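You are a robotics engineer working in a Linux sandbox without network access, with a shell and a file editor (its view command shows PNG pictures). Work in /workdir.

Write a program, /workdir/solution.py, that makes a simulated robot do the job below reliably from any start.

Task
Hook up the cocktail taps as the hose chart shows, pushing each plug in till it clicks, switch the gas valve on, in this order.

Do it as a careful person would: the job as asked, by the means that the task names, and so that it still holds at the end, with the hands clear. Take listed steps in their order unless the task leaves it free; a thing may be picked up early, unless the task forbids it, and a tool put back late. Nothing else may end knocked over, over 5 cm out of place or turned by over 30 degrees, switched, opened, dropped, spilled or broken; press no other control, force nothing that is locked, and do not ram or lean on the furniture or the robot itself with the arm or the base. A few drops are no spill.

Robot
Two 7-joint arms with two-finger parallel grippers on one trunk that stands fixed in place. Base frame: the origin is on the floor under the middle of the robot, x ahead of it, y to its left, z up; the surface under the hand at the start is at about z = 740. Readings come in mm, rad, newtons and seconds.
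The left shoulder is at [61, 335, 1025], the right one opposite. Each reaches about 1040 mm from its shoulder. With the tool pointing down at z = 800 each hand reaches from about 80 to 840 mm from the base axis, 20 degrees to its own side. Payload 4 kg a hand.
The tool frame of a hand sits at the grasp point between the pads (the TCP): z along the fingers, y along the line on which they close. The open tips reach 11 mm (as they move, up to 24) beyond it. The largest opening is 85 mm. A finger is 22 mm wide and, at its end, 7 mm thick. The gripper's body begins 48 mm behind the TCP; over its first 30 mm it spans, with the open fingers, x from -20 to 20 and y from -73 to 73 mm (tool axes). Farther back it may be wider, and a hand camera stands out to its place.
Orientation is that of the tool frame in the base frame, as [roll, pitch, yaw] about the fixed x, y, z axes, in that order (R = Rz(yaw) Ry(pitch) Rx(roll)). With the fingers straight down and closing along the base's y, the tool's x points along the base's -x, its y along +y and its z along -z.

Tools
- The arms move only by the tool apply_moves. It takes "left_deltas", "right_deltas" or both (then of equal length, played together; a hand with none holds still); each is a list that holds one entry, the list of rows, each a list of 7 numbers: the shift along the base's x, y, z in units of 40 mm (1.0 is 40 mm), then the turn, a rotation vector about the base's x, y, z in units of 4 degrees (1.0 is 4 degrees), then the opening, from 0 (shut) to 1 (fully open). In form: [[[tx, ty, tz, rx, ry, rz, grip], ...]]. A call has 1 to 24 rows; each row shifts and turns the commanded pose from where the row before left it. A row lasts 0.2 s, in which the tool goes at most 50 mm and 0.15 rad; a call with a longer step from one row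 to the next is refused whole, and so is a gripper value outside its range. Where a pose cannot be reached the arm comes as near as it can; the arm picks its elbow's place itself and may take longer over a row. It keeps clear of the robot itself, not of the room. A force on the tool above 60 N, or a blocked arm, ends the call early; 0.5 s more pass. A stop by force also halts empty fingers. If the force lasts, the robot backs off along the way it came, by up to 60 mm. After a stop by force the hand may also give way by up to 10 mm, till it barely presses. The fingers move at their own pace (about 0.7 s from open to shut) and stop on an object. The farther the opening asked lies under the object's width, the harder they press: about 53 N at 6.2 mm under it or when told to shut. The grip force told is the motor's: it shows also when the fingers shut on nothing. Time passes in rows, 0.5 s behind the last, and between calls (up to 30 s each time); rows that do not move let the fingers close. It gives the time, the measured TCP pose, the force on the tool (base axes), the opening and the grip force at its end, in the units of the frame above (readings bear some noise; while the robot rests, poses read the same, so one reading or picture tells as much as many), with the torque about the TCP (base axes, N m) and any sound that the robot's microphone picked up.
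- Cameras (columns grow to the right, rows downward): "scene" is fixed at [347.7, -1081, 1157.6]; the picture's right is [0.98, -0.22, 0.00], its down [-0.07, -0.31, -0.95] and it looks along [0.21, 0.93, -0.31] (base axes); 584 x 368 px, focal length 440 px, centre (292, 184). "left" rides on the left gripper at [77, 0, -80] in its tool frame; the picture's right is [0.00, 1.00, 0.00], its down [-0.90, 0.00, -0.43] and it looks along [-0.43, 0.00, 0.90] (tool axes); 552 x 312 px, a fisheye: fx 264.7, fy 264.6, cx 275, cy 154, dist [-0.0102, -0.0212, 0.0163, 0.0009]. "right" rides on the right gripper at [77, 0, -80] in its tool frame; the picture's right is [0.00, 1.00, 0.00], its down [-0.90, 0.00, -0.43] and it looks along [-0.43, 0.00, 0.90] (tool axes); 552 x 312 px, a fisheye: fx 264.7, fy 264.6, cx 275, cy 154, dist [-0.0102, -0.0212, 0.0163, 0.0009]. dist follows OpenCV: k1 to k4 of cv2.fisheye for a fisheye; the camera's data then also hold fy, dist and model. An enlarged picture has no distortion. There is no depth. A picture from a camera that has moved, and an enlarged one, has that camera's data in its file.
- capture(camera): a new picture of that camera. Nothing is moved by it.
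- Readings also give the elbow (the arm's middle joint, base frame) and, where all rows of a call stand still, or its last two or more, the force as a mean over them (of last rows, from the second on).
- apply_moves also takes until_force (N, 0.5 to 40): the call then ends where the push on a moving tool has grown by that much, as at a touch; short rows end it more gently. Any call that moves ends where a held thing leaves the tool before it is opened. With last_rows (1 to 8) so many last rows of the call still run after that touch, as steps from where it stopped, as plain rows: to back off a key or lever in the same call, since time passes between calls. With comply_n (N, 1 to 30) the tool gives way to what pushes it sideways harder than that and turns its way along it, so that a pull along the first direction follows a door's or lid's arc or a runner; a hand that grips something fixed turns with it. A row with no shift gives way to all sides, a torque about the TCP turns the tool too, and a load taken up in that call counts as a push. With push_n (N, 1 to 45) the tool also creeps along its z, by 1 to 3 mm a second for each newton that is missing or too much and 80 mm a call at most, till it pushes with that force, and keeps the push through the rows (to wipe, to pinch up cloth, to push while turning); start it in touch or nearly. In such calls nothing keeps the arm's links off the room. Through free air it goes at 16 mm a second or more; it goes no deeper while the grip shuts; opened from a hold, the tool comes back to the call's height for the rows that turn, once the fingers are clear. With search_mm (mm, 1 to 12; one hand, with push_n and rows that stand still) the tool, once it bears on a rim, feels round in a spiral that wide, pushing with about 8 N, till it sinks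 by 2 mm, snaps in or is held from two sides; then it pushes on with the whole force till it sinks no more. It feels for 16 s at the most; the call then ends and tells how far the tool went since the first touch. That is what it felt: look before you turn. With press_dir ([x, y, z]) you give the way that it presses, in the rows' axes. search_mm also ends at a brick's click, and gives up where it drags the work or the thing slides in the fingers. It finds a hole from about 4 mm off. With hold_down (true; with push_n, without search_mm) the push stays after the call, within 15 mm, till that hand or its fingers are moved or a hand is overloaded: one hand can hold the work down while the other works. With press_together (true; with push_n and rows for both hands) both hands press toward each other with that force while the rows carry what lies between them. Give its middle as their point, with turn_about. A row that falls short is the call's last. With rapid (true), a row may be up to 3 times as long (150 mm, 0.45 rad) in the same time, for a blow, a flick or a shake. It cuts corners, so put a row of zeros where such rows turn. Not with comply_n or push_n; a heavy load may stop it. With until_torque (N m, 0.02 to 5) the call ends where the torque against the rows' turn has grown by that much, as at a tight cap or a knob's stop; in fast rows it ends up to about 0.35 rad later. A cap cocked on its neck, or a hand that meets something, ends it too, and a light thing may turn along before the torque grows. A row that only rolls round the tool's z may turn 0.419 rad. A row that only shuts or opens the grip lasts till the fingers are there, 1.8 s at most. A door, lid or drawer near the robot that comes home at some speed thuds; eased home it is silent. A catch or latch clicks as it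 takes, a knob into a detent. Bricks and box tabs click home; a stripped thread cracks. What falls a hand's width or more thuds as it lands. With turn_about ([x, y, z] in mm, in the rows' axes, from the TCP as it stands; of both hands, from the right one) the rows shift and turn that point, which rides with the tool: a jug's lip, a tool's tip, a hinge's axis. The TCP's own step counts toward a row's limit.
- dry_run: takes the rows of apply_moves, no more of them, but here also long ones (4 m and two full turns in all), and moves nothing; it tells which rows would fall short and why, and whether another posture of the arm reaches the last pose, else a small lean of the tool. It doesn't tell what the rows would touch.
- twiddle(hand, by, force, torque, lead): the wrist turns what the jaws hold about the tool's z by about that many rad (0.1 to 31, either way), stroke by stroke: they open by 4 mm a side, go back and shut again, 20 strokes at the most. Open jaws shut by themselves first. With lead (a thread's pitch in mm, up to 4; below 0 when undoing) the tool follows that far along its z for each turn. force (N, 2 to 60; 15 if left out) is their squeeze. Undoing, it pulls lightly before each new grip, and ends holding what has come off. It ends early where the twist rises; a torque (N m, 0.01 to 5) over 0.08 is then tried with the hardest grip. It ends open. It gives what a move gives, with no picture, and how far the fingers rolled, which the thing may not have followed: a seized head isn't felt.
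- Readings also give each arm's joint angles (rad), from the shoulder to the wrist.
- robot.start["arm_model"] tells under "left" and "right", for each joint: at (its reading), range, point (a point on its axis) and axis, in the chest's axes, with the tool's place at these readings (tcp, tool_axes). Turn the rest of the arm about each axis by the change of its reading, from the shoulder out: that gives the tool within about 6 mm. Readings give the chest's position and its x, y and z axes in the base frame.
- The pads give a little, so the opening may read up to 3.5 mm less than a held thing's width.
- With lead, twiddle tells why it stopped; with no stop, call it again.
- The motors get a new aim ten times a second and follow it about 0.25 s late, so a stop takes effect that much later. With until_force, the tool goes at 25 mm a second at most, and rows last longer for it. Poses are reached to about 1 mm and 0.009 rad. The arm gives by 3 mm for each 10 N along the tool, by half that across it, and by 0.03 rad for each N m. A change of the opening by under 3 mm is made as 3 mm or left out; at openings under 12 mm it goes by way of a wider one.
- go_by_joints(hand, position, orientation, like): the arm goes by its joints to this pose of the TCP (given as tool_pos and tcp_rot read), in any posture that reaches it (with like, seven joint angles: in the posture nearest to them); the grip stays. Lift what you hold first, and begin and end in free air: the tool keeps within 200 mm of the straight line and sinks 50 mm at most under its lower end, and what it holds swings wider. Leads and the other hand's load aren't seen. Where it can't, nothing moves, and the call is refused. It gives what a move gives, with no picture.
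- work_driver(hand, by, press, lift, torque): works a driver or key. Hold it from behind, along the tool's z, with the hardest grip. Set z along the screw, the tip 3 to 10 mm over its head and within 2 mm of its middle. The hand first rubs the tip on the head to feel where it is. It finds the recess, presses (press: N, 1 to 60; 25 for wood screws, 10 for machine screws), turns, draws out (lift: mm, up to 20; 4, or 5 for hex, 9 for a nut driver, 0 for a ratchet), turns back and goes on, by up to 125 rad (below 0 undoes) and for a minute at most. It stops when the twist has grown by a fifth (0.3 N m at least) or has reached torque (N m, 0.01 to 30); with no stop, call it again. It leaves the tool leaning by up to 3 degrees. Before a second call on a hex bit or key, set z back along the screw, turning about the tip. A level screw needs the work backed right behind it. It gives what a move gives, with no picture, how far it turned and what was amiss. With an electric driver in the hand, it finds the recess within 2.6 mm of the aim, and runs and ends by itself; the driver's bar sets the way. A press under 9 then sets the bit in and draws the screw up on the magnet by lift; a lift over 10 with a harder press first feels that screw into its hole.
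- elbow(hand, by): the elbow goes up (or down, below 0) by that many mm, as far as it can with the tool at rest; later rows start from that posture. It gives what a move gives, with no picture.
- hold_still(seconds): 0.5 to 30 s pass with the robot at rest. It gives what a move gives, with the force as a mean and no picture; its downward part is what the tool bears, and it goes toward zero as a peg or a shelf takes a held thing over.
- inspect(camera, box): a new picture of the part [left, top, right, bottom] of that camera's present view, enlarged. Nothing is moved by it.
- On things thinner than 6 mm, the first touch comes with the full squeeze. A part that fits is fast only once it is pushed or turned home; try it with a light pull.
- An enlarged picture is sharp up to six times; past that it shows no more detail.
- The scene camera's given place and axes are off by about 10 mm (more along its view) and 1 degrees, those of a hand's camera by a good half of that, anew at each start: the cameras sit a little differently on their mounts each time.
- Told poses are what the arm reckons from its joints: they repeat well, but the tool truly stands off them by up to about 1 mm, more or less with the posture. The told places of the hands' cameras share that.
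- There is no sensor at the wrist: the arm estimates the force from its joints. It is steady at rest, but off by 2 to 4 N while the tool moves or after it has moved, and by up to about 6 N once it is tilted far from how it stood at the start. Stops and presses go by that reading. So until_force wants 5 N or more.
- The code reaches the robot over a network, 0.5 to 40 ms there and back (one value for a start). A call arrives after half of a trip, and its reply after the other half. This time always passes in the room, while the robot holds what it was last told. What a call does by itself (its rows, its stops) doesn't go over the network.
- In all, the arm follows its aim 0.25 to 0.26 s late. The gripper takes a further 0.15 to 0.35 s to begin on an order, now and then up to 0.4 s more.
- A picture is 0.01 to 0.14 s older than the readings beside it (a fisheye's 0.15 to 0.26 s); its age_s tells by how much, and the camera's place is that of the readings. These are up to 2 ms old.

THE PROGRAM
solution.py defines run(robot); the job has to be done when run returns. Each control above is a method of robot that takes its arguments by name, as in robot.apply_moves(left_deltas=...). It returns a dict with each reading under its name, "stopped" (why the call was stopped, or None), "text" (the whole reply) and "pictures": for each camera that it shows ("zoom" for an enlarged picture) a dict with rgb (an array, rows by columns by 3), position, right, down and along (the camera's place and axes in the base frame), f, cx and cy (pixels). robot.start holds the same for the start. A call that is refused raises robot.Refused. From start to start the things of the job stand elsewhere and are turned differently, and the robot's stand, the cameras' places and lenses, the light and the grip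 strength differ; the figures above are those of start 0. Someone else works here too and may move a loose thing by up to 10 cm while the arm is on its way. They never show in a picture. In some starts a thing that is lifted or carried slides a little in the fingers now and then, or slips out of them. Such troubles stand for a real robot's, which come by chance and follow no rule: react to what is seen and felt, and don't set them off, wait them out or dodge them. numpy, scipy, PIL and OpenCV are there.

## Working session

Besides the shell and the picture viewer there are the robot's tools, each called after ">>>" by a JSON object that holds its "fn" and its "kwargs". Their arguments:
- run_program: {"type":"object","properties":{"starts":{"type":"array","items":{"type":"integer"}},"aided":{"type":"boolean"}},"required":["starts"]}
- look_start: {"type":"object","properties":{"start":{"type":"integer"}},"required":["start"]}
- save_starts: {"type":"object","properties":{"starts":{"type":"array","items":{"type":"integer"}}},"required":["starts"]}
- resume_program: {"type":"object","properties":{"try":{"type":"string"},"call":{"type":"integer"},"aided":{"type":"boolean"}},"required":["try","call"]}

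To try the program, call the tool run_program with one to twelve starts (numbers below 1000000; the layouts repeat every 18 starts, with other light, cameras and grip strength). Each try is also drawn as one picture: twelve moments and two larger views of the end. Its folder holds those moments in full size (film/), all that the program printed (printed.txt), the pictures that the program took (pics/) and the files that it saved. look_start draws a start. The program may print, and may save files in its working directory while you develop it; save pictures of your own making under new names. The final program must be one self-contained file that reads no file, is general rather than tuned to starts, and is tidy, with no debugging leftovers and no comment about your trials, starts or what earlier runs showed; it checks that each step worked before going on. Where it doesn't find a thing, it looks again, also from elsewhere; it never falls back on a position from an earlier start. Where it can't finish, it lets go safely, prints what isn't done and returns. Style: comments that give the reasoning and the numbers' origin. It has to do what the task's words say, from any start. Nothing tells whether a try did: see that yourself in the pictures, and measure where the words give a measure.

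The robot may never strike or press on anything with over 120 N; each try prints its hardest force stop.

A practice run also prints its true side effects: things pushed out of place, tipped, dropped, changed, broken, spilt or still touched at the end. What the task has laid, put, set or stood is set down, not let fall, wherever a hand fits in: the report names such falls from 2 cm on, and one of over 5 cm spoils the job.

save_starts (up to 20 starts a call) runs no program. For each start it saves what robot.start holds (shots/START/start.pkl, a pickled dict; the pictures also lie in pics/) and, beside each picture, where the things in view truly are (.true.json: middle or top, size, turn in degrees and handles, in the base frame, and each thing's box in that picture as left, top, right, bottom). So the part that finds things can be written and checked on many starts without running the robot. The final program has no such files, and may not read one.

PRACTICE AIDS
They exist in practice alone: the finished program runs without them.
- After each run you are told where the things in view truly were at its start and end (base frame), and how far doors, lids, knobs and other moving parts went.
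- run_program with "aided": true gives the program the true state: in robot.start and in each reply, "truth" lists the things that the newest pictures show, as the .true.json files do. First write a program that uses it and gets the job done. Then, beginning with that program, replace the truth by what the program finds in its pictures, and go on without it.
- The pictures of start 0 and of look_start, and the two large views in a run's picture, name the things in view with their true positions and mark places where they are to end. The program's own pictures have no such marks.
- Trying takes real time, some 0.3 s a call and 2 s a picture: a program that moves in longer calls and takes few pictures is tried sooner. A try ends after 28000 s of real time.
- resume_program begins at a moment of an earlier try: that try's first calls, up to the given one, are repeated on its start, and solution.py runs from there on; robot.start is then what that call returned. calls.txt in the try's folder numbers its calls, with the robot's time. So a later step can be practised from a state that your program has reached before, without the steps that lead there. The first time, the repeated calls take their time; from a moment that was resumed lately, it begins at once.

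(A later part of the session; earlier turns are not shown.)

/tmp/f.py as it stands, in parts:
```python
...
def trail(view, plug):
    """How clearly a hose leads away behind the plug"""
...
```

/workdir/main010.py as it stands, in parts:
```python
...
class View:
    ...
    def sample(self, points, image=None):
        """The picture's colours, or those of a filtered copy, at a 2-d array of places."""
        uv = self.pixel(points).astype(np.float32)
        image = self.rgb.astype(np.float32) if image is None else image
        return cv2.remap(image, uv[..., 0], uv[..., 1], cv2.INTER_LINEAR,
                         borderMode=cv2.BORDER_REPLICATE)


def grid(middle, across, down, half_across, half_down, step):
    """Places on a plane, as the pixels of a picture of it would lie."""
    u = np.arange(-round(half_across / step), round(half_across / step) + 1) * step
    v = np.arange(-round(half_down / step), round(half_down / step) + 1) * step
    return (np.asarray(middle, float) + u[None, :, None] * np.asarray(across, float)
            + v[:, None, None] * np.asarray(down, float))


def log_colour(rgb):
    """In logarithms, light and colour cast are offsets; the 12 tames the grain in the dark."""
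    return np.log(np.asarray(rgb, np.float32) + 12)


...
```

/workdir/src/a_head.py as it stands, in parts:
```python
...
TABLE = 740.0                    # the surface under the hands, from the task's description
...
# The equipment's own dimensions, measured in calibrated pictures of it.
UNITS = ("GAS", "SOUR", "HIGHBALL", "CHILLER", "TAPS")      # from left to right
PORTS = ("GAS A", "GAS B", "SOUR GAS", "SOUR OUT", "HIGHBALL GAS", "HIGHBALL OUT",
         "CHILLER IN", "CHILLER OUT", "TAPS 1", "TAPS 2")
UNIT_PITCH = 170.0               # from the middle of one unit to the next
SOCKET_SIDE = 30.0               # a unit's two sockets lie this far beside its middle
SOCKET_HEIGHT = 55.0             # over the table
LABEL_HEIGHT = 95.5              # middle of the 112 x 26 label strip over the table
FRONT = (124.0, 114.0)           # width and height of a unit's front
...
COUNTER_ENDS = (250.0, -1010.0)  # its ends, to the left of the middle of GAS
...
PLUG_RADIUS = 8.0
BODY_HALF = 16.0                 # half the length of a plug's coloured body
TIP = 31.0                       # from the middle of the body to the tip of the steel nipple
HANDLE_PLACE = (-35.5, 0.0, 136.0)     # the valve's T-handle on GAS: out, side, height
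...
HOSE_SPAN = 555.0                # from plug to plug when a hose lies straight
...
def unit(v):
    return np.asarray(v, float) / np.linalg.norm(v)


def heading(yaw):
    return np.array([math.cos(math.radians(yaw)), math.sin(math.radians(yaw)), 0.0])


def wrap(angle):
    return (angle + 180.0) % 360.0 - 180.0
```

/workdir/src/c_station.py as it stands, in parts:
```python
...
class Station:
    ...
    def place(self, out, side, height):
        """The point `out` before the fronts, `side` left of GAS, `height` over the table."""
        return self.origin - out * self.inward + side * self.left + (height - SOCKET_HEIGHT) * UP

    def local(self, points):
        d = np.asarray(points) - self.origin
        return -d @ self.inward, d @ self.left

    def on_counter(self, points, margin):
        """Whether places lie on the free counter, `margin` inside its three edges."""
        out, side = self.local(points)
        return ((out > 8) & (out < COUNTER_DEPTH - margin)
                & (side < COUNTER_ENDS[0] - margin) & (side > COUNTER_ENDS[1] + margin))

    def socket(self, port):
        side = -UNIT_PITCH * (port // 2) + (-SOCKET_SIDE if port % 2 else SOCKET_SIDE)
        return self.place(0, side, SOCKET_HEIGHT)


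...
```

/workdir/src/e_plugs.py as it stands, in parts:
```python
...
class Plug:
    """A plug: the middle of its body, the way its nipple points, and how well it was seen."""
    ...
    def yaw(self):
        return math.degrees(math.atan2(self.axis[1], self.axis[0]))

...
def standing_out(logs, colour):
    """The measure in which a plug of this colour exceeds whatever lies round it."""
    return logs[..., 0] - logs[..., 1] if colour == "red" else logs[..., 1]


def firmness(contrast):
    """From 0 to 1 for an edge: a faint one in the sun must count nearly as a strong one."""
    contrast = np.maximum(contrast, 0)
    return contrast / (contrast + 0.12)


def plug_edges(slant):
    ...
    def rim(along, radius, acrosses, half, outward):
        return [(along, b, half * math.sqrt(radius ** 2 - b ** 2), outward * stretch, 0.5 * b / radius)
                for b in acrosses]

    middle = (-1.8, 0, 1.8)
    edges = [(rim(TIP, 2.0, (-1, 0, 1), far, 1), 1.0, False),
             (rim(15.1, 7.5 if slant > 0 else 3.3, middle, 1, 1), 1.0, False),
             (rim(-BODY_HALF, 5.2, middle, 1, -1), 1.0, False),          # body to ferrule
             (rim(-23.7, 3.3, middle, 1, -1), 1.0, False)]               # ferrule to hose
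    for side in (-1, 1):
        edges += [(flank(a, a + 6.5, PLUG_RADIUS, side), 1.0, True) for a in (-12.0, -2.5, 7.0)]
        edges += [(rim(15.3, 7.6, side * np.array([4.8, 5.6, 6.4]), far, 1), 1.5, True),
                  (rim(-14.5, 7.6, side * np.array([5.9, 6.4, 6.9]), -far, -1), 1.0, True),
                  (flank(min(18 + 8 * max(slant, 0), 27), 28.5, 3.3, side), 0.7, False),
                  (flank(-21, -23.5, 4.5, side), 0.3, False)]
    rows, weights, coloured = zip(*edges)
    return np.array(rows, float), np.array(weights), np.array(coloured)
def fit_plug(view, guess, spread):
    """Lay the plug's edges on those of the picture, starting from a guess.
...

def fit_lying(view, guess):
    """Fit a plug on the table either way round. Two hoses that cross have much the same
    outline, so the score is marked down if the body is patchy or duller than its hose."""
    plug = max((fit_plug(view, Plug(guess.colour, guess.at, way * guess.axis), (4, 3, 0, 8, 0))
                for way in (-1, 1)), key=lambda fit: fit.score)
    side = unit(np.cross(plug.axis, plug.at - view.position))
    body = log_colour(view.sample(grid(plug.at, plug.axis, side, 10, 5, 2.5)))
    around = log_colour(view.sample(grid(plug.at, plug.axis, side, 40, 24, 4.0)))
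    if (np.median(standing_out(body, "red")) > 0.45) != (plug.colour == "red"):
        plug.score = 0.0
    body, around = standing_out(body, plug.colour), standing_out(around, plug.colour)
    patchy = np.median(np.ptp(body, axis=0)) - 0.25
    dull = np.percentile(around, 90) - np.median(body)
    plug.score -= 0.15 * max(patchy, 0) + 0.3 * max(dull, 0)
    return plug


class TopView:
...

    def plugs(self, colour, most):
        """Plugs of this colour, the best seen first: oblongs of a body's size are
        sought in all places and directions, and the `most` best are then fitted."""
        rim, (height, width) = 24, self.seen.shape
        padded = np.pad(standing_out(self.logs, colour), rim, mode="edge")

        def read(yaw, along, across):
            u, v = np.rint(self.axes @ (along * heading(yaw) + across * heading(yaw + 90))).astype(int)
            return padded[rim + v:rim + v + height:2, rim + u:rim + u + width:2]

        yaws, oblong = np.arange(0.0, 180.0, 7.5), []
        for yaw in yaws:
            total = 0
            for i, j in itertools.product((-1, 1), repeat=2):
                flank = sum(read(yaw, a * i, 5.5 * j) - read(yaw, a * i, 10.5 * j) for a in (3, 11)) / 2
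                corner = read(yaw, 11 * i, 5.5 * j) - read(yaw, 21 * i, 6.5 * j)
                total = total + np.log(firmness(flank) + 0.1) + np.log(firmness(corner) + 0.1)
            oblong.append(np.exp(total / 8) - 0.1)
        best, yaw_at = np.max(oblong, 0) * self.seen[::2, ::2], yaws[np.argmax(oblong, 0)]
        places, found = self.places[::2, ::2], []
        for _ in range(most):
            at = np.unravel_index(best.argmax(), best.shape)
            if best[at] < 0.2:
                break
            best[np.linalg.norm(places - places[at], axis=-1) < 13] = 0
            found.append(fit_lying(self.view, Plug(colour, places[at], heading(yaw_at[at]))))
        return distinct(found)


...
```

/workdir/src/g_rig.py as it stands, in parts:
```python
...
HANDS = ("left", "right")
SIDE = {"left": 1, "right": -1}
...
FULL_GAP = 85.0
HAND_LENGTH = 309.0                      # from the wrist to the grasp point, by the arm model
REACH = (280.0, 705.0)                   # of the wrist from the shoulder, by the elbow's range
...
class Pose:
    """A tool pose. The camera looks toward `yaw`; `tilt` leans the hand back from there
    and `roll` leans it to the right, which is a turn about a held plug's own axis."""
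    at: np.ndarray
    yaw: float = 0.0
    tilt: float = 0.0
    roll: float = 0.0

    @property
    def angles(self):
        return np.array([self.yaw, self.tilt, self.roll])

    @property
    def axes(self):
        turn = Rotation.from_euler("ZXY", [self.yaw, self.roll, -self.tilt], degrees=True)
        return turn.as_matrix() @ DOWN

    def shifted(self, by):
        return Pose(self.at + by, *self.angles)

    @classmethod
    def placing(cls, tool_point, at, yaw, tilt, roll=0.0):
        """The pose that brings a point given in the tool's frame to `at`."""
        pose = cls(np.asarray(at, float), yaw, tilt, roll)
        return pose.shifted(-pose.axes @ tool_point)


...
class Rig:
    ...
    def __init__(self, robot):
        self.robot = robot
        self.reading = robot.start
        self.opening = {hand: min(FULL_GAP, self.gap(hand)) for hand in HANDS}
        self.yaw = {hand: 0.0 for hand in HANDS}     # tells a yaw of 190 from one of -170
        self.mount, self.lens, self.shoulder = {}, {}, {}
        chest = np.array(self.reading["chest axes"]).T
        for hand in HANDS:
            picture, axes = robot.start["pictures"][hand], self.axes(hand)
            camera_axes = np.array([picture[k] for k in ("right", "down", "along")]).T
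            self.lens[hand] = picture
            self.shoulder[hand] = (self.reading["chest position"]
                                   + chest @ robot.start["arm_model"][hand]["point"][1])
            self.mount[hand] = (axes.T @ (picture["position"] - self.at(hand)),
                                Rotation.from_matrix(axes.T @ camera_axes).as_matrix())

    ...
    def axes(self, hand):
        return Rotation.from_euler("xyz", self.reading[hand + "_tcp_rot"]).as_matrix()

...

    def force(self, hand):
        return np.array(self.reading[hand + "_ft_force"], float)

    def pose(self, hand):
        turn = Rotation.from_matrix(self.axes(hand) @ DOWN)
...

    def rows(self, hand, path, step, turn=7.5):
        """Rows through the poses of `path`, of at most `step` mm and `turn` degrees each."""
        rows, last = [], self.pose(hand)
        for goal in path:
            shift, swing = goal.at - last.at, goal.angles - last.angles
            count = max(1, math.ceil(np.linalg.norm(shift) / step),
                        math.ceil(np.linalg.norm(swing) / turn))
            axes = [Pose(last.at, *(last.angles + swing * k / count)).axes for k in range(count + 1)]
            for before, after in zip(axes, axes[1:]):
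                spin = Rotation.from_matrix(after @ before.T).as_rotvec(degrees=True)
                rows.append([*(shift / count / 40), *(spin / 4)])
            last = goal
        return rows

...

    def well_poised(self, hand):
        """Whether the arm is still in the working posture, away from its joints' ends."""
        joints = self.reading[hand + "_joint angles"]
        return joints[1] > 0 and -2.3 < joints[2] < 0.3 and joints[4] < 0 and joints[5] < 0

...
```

```bash
cd /workdir; cp -r src src010; python3 - <<'E'
import re
def sub(path,a,b):
    s=open(path).read(); assert s.count(a)==1,(path,a[:40],s.count(a)); open(path,'w').write(s.replace(a,b))
# ---- station helpers
sub('src/c_station.py','''    def local(self, points):
        d = np.asarray(points) - self.origin
        return -d @ self.inward, d @ self.left
''','''    def out(self, points):
        return (self.origin - points) @ self.inward

    def side(self, points):
        return (points - self.origin) @ self.left
''')
sub('src/c_station.py','out, side = self.local(points)','out, side = self.out(points), self.side(points)')
sub('src/c_station.py','''        side = -UNIT_PITCH * (port // 2) + (-SOCKET_SIDE if port % 2 else SOCKET_SIDE)
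        return self.place(0, side, SOCKET_HEIGHT)
''','''        return self.place(0, PORT_SIDES[port], SOCKET_HEIGHT)
''')
sub('src/a_head.py','''SOCKET_SIDE = 30.0               # a unit's two sockets lie this far beside its middle
''','''PORT_SIDES = [-UNIT_PITCH * k + beside for k in range(5) for beside in (30, -30)]
''')
sub('src/a_head.py','''UNITS = ("GAS", "SOUR", "HIGHBALL", "CHILLER", "TAPS")      # from left to right
''','')
sub('src/a_head.py','''def wrap(angle):''','''def distance(a, b):
    return np.linalg.norm(a - b, axis=-1)


def wrap(angle):''')
# ---- plugs
sub('src/e_plugs.py','''def fit_lying(view, guess):
    """Fit a plug on the table either way round. Two hoses that cross have much the same
    outline, so the score is marked down if the body is patchy or duller than its hose."""
    plug = max((fit_plug(view, Plug(guess.colour, guess.at, way * guess.axis), (4, 3, 0, 8, 0))
                for way in (-1, 1)), key=lambda fit: fit.score)
''','''def trail(view, plug):
    """From 0 to 1: how clearly a hose leads away from the plug's ferrule."""
    clearness = []
    for turn in range(-40, 41, 10):
        way, side = heading(plug.yaw + 180 + turn), heading(plug.yaw + 90 + turn)
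        places = grid(plug.at - FERRULE * plug.axis + 13.5 * way, side, way, 7, 10.5, 3.5)
        values = standing_out(log_colour(view.sample(places)), plug.colour)
        ridge = values[:, 2] - values[:, [0, 4]].mean(1)
        clearness.append(np.exp(np.log(firmness(ridge - 0.08) + 0.1).mean()) - 0.1)
    return max(clearness)


def fit_lying(view, guess):
    """Fit a plug on the table. Its two ends look much alike, so it is taken to point
    against the guess only on clear evidence. Two hoses that cross have a plug's outline
    too, so the score is marked down if the body is patchy or duller than its hose."""
    fits = [fit_plug(view, Plug(guess.colour, guess.at, way * guess.axis), (4, 3, 0, 8, 0))
            for way in (1, -1)]
    forward, backward = (fit.score + 0.3 * trail(view, fit) for fit in fits)
    plug = fits[1] if backward > forward + 0.14 else fits[0]
    plug.score = max(fit.score for fit in fits)
''')
sub('src/e_plugs.py','rim(-23.7, 3.3','rim(-FERRULE, 3.3')
sub('src/a_head.py','''TIP = 31.0 ''','''FERRULE = 23.7                   # from the middle of the body back to where the hose begins
TIP = 31.0 ''')
sub('src/e_plugs.py','''    def plugs(self, colour, most):
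        """Plugs of this colour, the best seen first: oblongs of a body's size are
        sought in all places and directions, and the `most` best are then fitted."""
''','''    def plugs(self, colour, most, behind):
        """Plugs of this colour, the best seen first: oblongs of a body's size are sought
        in all places and directions, and the `most` best are then fitted. They are
        expected to point away from the place `behind`."""
''')
sub('src/e_plugs.py','''            found.append(fit_lying(self.view, Plug(colour, places[at], heading(yaw_at[at]))))
''','''            axis = heading(yaw_at[at])
            axis *= math.copysign(1, axis @ (places[at] - behind))
            found.append(fit_lying(self.view, Plug(colour, places[at], axis)))
''')
# ---- rig
s=open('src/g_rig.py').read()
a=s.index('    def rows(self, hand, path'); b=s.index('    def well_poised')
s=s[:a]+'''    def rows(self, paths, step, rest):
        """Rows that take the hands through their poses in step with each other, by at
        most `step` mm and 7.5 degrees a row, and then let them rest."""
        tracks = {hand: [self.pose(hand)] for hand in paths}
        for k in range(max(len(path) for path in paths.values())):
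            legs = {hand: (tracks[hand][-1], path[min(k, len(path) - 1)])
                    for hand, path in paths.items()}
            count = max(math.ceil(max(distance(a.at, b.at) / step, distance(a.angles, b.angles) / 7.5))
                        for a, b in legs.values()) or 1
            for hand, (a, b) in legs.items():
                tracks[hand] += [a.toward(b, n / count) for n in range(1, count + 1)]
        rows = {hand: [] for hand in paths}
        for hand, track in tracks.items():
            at, track = track[0].at, track + track[-1:] * rest
            for before, after in zip(track, track[1:]):
                shift = self.within_reach(hand, after).at - at
                shift *= 49 / max(np.linalg.norm(shift), 49)     # the rest goes into later rows
                spin = Rotation.from_matrix(after.axes @ before.axes.T).as_rotvec(degrees=True)
                rows[hand].append([*(shift / 40), *(spin / 4)])
                at = at + shift
        return rows

    def play(self, rows, **options):
        """Play rows for one hand or both. Gives why they were stopped, or None."""
        for first in range(0, max(len(r) for r in rows.values()), 24):
            deltas = {hand + "_deltas": [[[*map(float, row), self.opening[hand] / FULL_GAP]
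                                          for row in r[first:first + 24]]]
                      for hand, r in rows.items()}
            self.reading = self.robot.apply_moves(**deltas, **options)
            self.clicks += "snap" in self.reading["text"]
            for hand in rows:
                self.yaw[hand] = self.pose(hand).yaw
            if self.reading["stopped"]:
                break
        return self.reading["stopped"]

    def move(self, paths, step=44.0, rest=0, **options):
        """Move each hand of `paths` along its poses, then stand still for `rest` rows.

        Tells whether they got there. A picture is up to 0.26 s old, so an exact one
        needs some rows of rest first.
        """
        return not self.play(self.rows(paths, step, rest), **options) and all(
            distance(self.at(hand), self.within_reach(hand, path[-1]).at) < 10
            and np.abs(self.pose(hand).angles - path[-1].angles).max() < 4
            for hand, path in paths.items())

    def shift(self, hand, by, **options):
        return self.move({hand: [self.pose(hand).shifted(by)]}, **options)

    def grip(self, hand, opening):
        self.opening[hand] = opening
        self.play({hand: [[0.0] * 6]})

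    # -- reach and posture

    def arm(self, hand, pose):
        """The line from the shoulder to the wrist."""
        return pose.at - HAND_LENGTH * pose.axes[:, 2] - self.shoulder[hand]

    def stretch(self, hand, pose):
        return np.linalg.norm(self.arm(hand, pose))

    def reaches(self, hand, pose, margin=0.0):
        return REACH[0] + margin < self.stretch(hand, pose) < REACH[1] - margin

    def within_reach(self, hand, pose):
        """The pose, pushed away from the shoulder or drawn level toward it if need be."""
        arm = self.arm(hand, pose)
        if np.linalg.norm(arm) < REACH[0]:
            return pose.shifted(REACH[0] * unit(arm) - arm)
        level = arm * [1, 1, 0]
        excess = np.linalg.norm(level) - math.sqrt(max(REACH[1] ** 2 - arm[2] ** 2, 0))
        return pose.shifted(-excess * unit(level)) if excess > 0 else pose

'''+s[b:]
s=s.replace('''    @classmethod
    def placing''','''    def toward(self, goal, share):
        return Pose(self.at + share * (goal.at - self.at),
                    *(self.angles + share * (goal.angles - self.angles)))

    @classmethod
    def placing''')
s=s.replace('''        self.mount, self.lens, self.shoulder = {}, {}, {}
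''','''        self.clicks = 0                              # how often a latch has been heard
        self.mount, self.lens, self.shoulder = {}, {}, {}
''')
s=s.replace('''    def force(self, hand):
        return np.array(self.reading[hand + "_ft_force"], float)

''','''    def force(self, hand):
        return np.array(self.reading[hand + "_ft_force"], float)

''')
open('src/g_rig.py','w').write(s)
E
grep -n "UNITS\|SOCKET_SIDE\|\.local(" src/[a-g]*.py
cat > src/h_bench.py <<'E'
# ---------------------------------------------------------------------------- what lies where

FINGER_TIP = 23.5                # the nearly shut fingers reach so far beyond the grasp point
PAD_HALF = 11.0
FINGER = 7.0                     # a finger's thickness at its end
# The hand's outline by depth along the tool's z: half its thickness, half its width when
# shut, and what the width gains of the opening. From the task's figures and from the
# other hand's pictures of it.
OUTLINE = np.array([(-130, 40, 45, 0), (-82, 38, 60, 0), (-65, 20, 63, 0.25), (-45, 20, 55, 0.35),
                    (-22, 20, 34, 0.7), (-10, 13, 16, 1), (FINGER_TIP, PAD_HALF, FINGER, 1)])
CAMERA_CORNERS = np.array([(100, y, z) for y in (-25, 25) for z in (-62, -100)], float)
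YAW_RANGE = {"left": -205.0, "right": -155.0}    # each wrist turns a full round from here
OPENING = 28.0                   # 6 mm of room on either side of a plug
HOLD_TILT = 8.0                  # leaning back so far keeps the knuckles off the fronts
HOLD_ALONG = -2.0                # the pads' middle, from the middle of the body
FIRM_ROLL = 10.0                 # rolled farther, the pads don't reach under a lying plug's axis


@dataclass
class Grip:
    """A way to take a plug, and where the plug then is in the tool's frame. Only a firm
    grip will do for pushing it in; the others serve to tow it to a better place."""
    hand: str
    plug: Plug
    pose: Pose
    opening: float = OPENING
    along: float = HOLD_ALONG
    firm: bool = True
    cost: float = 0.0

    def __post_init__(self):
        self.note(self.plug, self.pose.at, self.pose.axes)

    def note(self, plug, tcp, axes):
        self.middle, self.axis = (plug.at - tcp) @ axes, plug.axis @ axes

    def holding(self, at, yaw, roll=0.0):
        """The pose that holds the plug level, with its middle at `at`."""
        tilt = math.degrees(math.atan2(self.axis[2], -self.axis[0]))
        return Pose.placing(self.middle, at, yaw, tilt, roll)


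class Bench:
    """What is known of the plugs, and where the hands can go among them."""

    def __init__(self, rig, station):
        self.rig, self.station = rig, station
        self.loose = []              # the plugs on the table, as last seen
        self.seated = {}             # port: the colour of the plug in it
        self.tops = []               # the newest top views of the whole counter
        self.misses = []             # places where nothing came of trying for a plug
        self.too_far = set()         # (hand, port): the arm didn't get there after all

    def missed(self, at, within=35.0):
        return sum(distance(at, miss) < within for miss in self.misses)

    def heads(self):
        """The hoses lie along the row; their left ends are called heads, the right ones tails."""
        return [plug for plug in self.loose if plug.axis @ self.station.left > 0]

    def likely_tail(self, head):
        """The plug that lies most nearly a hose's length behind this one, or None."""
        tails = [plug for plug in self.loose if plug.colour == head.colour
                 and plug.axis @ head.axis < 0 < (head.at - plug.at) @ head.axis
                 and -45 < distance(plug.at, head.at) - HOSE_SPAN < 20]
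        return min(tails, key=lambda plug: abs(distance(plug.at, head.at) - HOSE_SPAN), default=None)

    # -- room

    def room(self, pose, opening):
        """By how many mm the hand clears the fronts and the plugs that sit in them."""
        def halves(depths):
            return (np.interp(depths, OUTLINE[:, 0], OUTLINE[:, 1]),
                    np.interp(depths, OUTLINE[:, 0], OUTLINE[:, 2] + OUTLINE[:, 3] * opening / 2))

        station, depths = self.station, np.linspace(OUTLINE[0, 0], FINGER_TIP, 32)
        thick, wide = halves(depths)
        hull = np.vstack([np.c_[i * thick, j * wide, depths] for i in (-1, 1) for j in (-1, 0, 1)]
                         + [CAMERA_CORNERS])
        hull = pose.at + hull @ pose.axes.T
        beside = np.abs(station.side(hull) + 2 * UNIT_PITCH) - 2 * UNIT_PITCH - FRONT[0] / 2
        least = np.max([station.out(hull), beside, hull[:, 2] - TABLE - FRONT[1]], 0).min()
        for port in self.seated:                 # the plug, and the hose as far as it stands out
            points = station.socket(port) - np.arange(0, 70, 10)[:, None] * station.inward
            x, y, z = ((points - pose.at) @ pose.axes).T
            thick, wide = halves(z)
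            fingers = np.max([np.abs(x) - thick, np.abs(y) - wide, z - FINGER_TIP], 0)
            camera = np.max([-x, x - 100, np.abs(y) - 25, z + 62], 0)
            least = min(least, np.min([fingers, camera]) - PLUG_RADIUS)
        return least

    def taken(self, points, tops, plug):
        """Whether hoses, or plugs other than `plug`, lie at these places."""
        taken = np.any([top.taken(points) for top in tops], 0)
        for other in self.loose:
            if distance(other.at, plug.at) > 12:
                along, across = ((points - other.at) @ heading(other.yaw + a) for a in (0, 90))
                taken |= (np.abs(along) < 19) & (np.abs(across) < 11)
                taken |= (np.abs(along - 3) < 29) & (np.abs(across) < 5)
        return taken

    # -- grips

    def facing(self, hand, yaw):
        return (yaw - YAW_RANGE[hand]) % 360 + YAW_RANGE[hand]

    def grip_pose(self, hand, at, yaw, roll, opening):
        """The pose with the fingers astride `at` and their lowest corner on the table."""
        pose = Pose(at, self.facing(hand, yaw), HOLD_TILT * (abs(roll) <= FIRM_ROLL), roll)
        half = (opening + 2 * PLUG_RADIUS) / 4 + FINGER                  # half way shut
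        lowest = at[2] + pose.axes[2, 2] * FINGER_TIP - np.abs(pose.axes[2, :2]) @ [PAD_HALF, half]
        return pose.shifted(pose.axes[:, 2] * (TABLE - 0.3 - lowest) / pose.axes[2, 2])

    def pushers(self, port):
        """The hands that can push a plug into this socket, and the roll that each needs.

        Rolling about the plug's axis brings the wrist nearer to the shoulder.
        """
        home, rolls = self.station.socket(port) - BODY_HALF * self.station.inward, {}
        for hand, roll in itertools.product(HANDS, range(0, 46, 3)):
            pose = Pose.placing([0, 0, 17], home, self.station.yaw, HOLD_TILT, -SIDE[hand] * roll)
            if (hand not in rolls and (hand, port) not in self.too_far
                    and self.rig.reaches(hand, pose.shifted(10 * self.station.inward), 10)
                    and self.room(pose, OPENING) > -3):
                rolls[hand] = pose.roll
        return rolls

    def can_take(self, hands, at, yaw):
        """Whether one of the hands could take a plug there firmly and with ease, hoses aside."""
        for hand, roll in itertools.product(hands, (0, -FIRM_ROLL, FIRM_ROLL)):
            pose = self.grip_pose(hand, at, yaw, roll, OPENING)
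            if self.rig.reaches(hand, pose, 20) and self.room(pose, OPENING) > 15:
                return True
        return False

    def best_grip(self, plug, hands, takers, tops):
        """The most promising grip by one of `hands`, or None. A firm one by one of the
        `takers` costs under 20 where nothing is in the way; the others cost more."""
        grips = []
        # Along the plug, opening, radius there, cost. The last two: nipple and ferrule.
        for along, opening, radius, cost in ((HOLD_ALONG, OPENING, 8, 0), (HOLD_ALONG, 23, 8, 3),
                                             (-6, 23, 8, 6), (2, 23, 8, 8),
                                             (30, 18, 3.5, 28), (-30, 20, 4.5, 32)):
            at = plug.at + along * heading(plug.yaw)
            across = np.linspace(radius + 3.5, opening / 2 + FINGER, 4)
            swept = [at + a * heading(plug.yaw) + b * heading(plug.yaw + 90)
                     for a in np.linspace(-PAD_HALF, PAD_HALF, 6) for b in (*across, *-across)]
            cost += 200 * self.taken(np.array(swept), tops, plug).mean() + 15 * self.missed(at, 3)
            on_body = abs(along) < BODY_HALF
            for hand, roll in itertools.product(hands, (0, -5, 5, -10, 10, -16, 16)):
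                pose = self.grip_pose(hand, at, plug.yaw, roll, opening)
                room = self.room(pose, opening)
                if room > 0 and self.rig.reaches(hand, pose, 3):
                    firm = on_body and abs(roll) <= FIRM_ROLL and hand in takers
                    extra = 20 * (on_body and not firm) + abs(roll) / 3 + 2 * max(4 - room, 0)
                    extra += self.rig.stretch(hand, pose) / 300
                    grips.append(Grip(hand, plug, pose, opening, along, firm, cost + extra))
        return min(grips, key=lambda grip: grip.cost, default=None)

    def grip_in_socket(self, hand, plug, roll):
        """The grip on a plug that hangs in its socket."""
        at = plug.at + HOLD_ALONG * plug.axis
        return Grip(hand, plug, Pose.placing([0, 0, 17], at, self.station.yaw, HOLD_TILT, roll))

    def rake_pose(self, hand, plug):
        """Shut fingers between the fronts and the plug's hose, or None.

        With their thin way across the hose and leaning out by 33 degrees they take the
        least room there: their outer corner can then stand 16 mm from the fronts.
        """
        behinds = np.roll([45, 80, 115], -self.missed(plug.at))
        for behind, way in itertools.product(behinds, (SIDE[hand], -SIDE[hand])):
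            hose = plug.at - behind * plug.axis
            corner = self.station.place(max(self.station.out(hose) - 18, 16), self.station.side(hose), 1)
            pose = Pose.placing([0, way * FINGER, FINGER_TIP], corner, self.station.yaw + 90 * way, 0, -33 * way)
            if self.room(pose, 0) > 0 and self.rig.reaches(hand, pose):
                return pose
        return None

    def free_spot(self, plug, yaw, carrier, takers, tops, fits):
        """The nearest clear place that `fits`, where the carrier can set the plug down
        and one of the takers can take it; or None."""
        spots = np.array([self.station.place(out, side, PLUG_RADIUS) for out in range(90, 291, 10)
                          for side in np.arange(COUNTER_ENDS[1] + 60, COUNTER_ENDS[0] - 50, 15)])
        spots = spots[fits(spots) & (distance(spots, plug.at) > 35)]
        if not len(spots):
            return None
        patch = grid([0, 0, 0], heading(yaw), heading(yaw + 90), 32, 32, 4.0).reshape(-1, 3)
        crowd = self.taken(spots[:, None] + patch, tops, plug).mean(1)
        # Going backward would push the plug into a loop of its own hose.
        backward = np.maximum((plug.at - spots) @ heading(plug.yaw), 0)
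        cost = distance(spots, plug.at) + 2 * backward + 2500 * crowd + 40 * (crowd > 0)
        return next((spot for spot in spots[np.argsort(cost)]
                     if self.can_take([carrier], spot, yaw) and self.can_take(takers, spot, yaw)), None)


E
```

```text
(no output)
```

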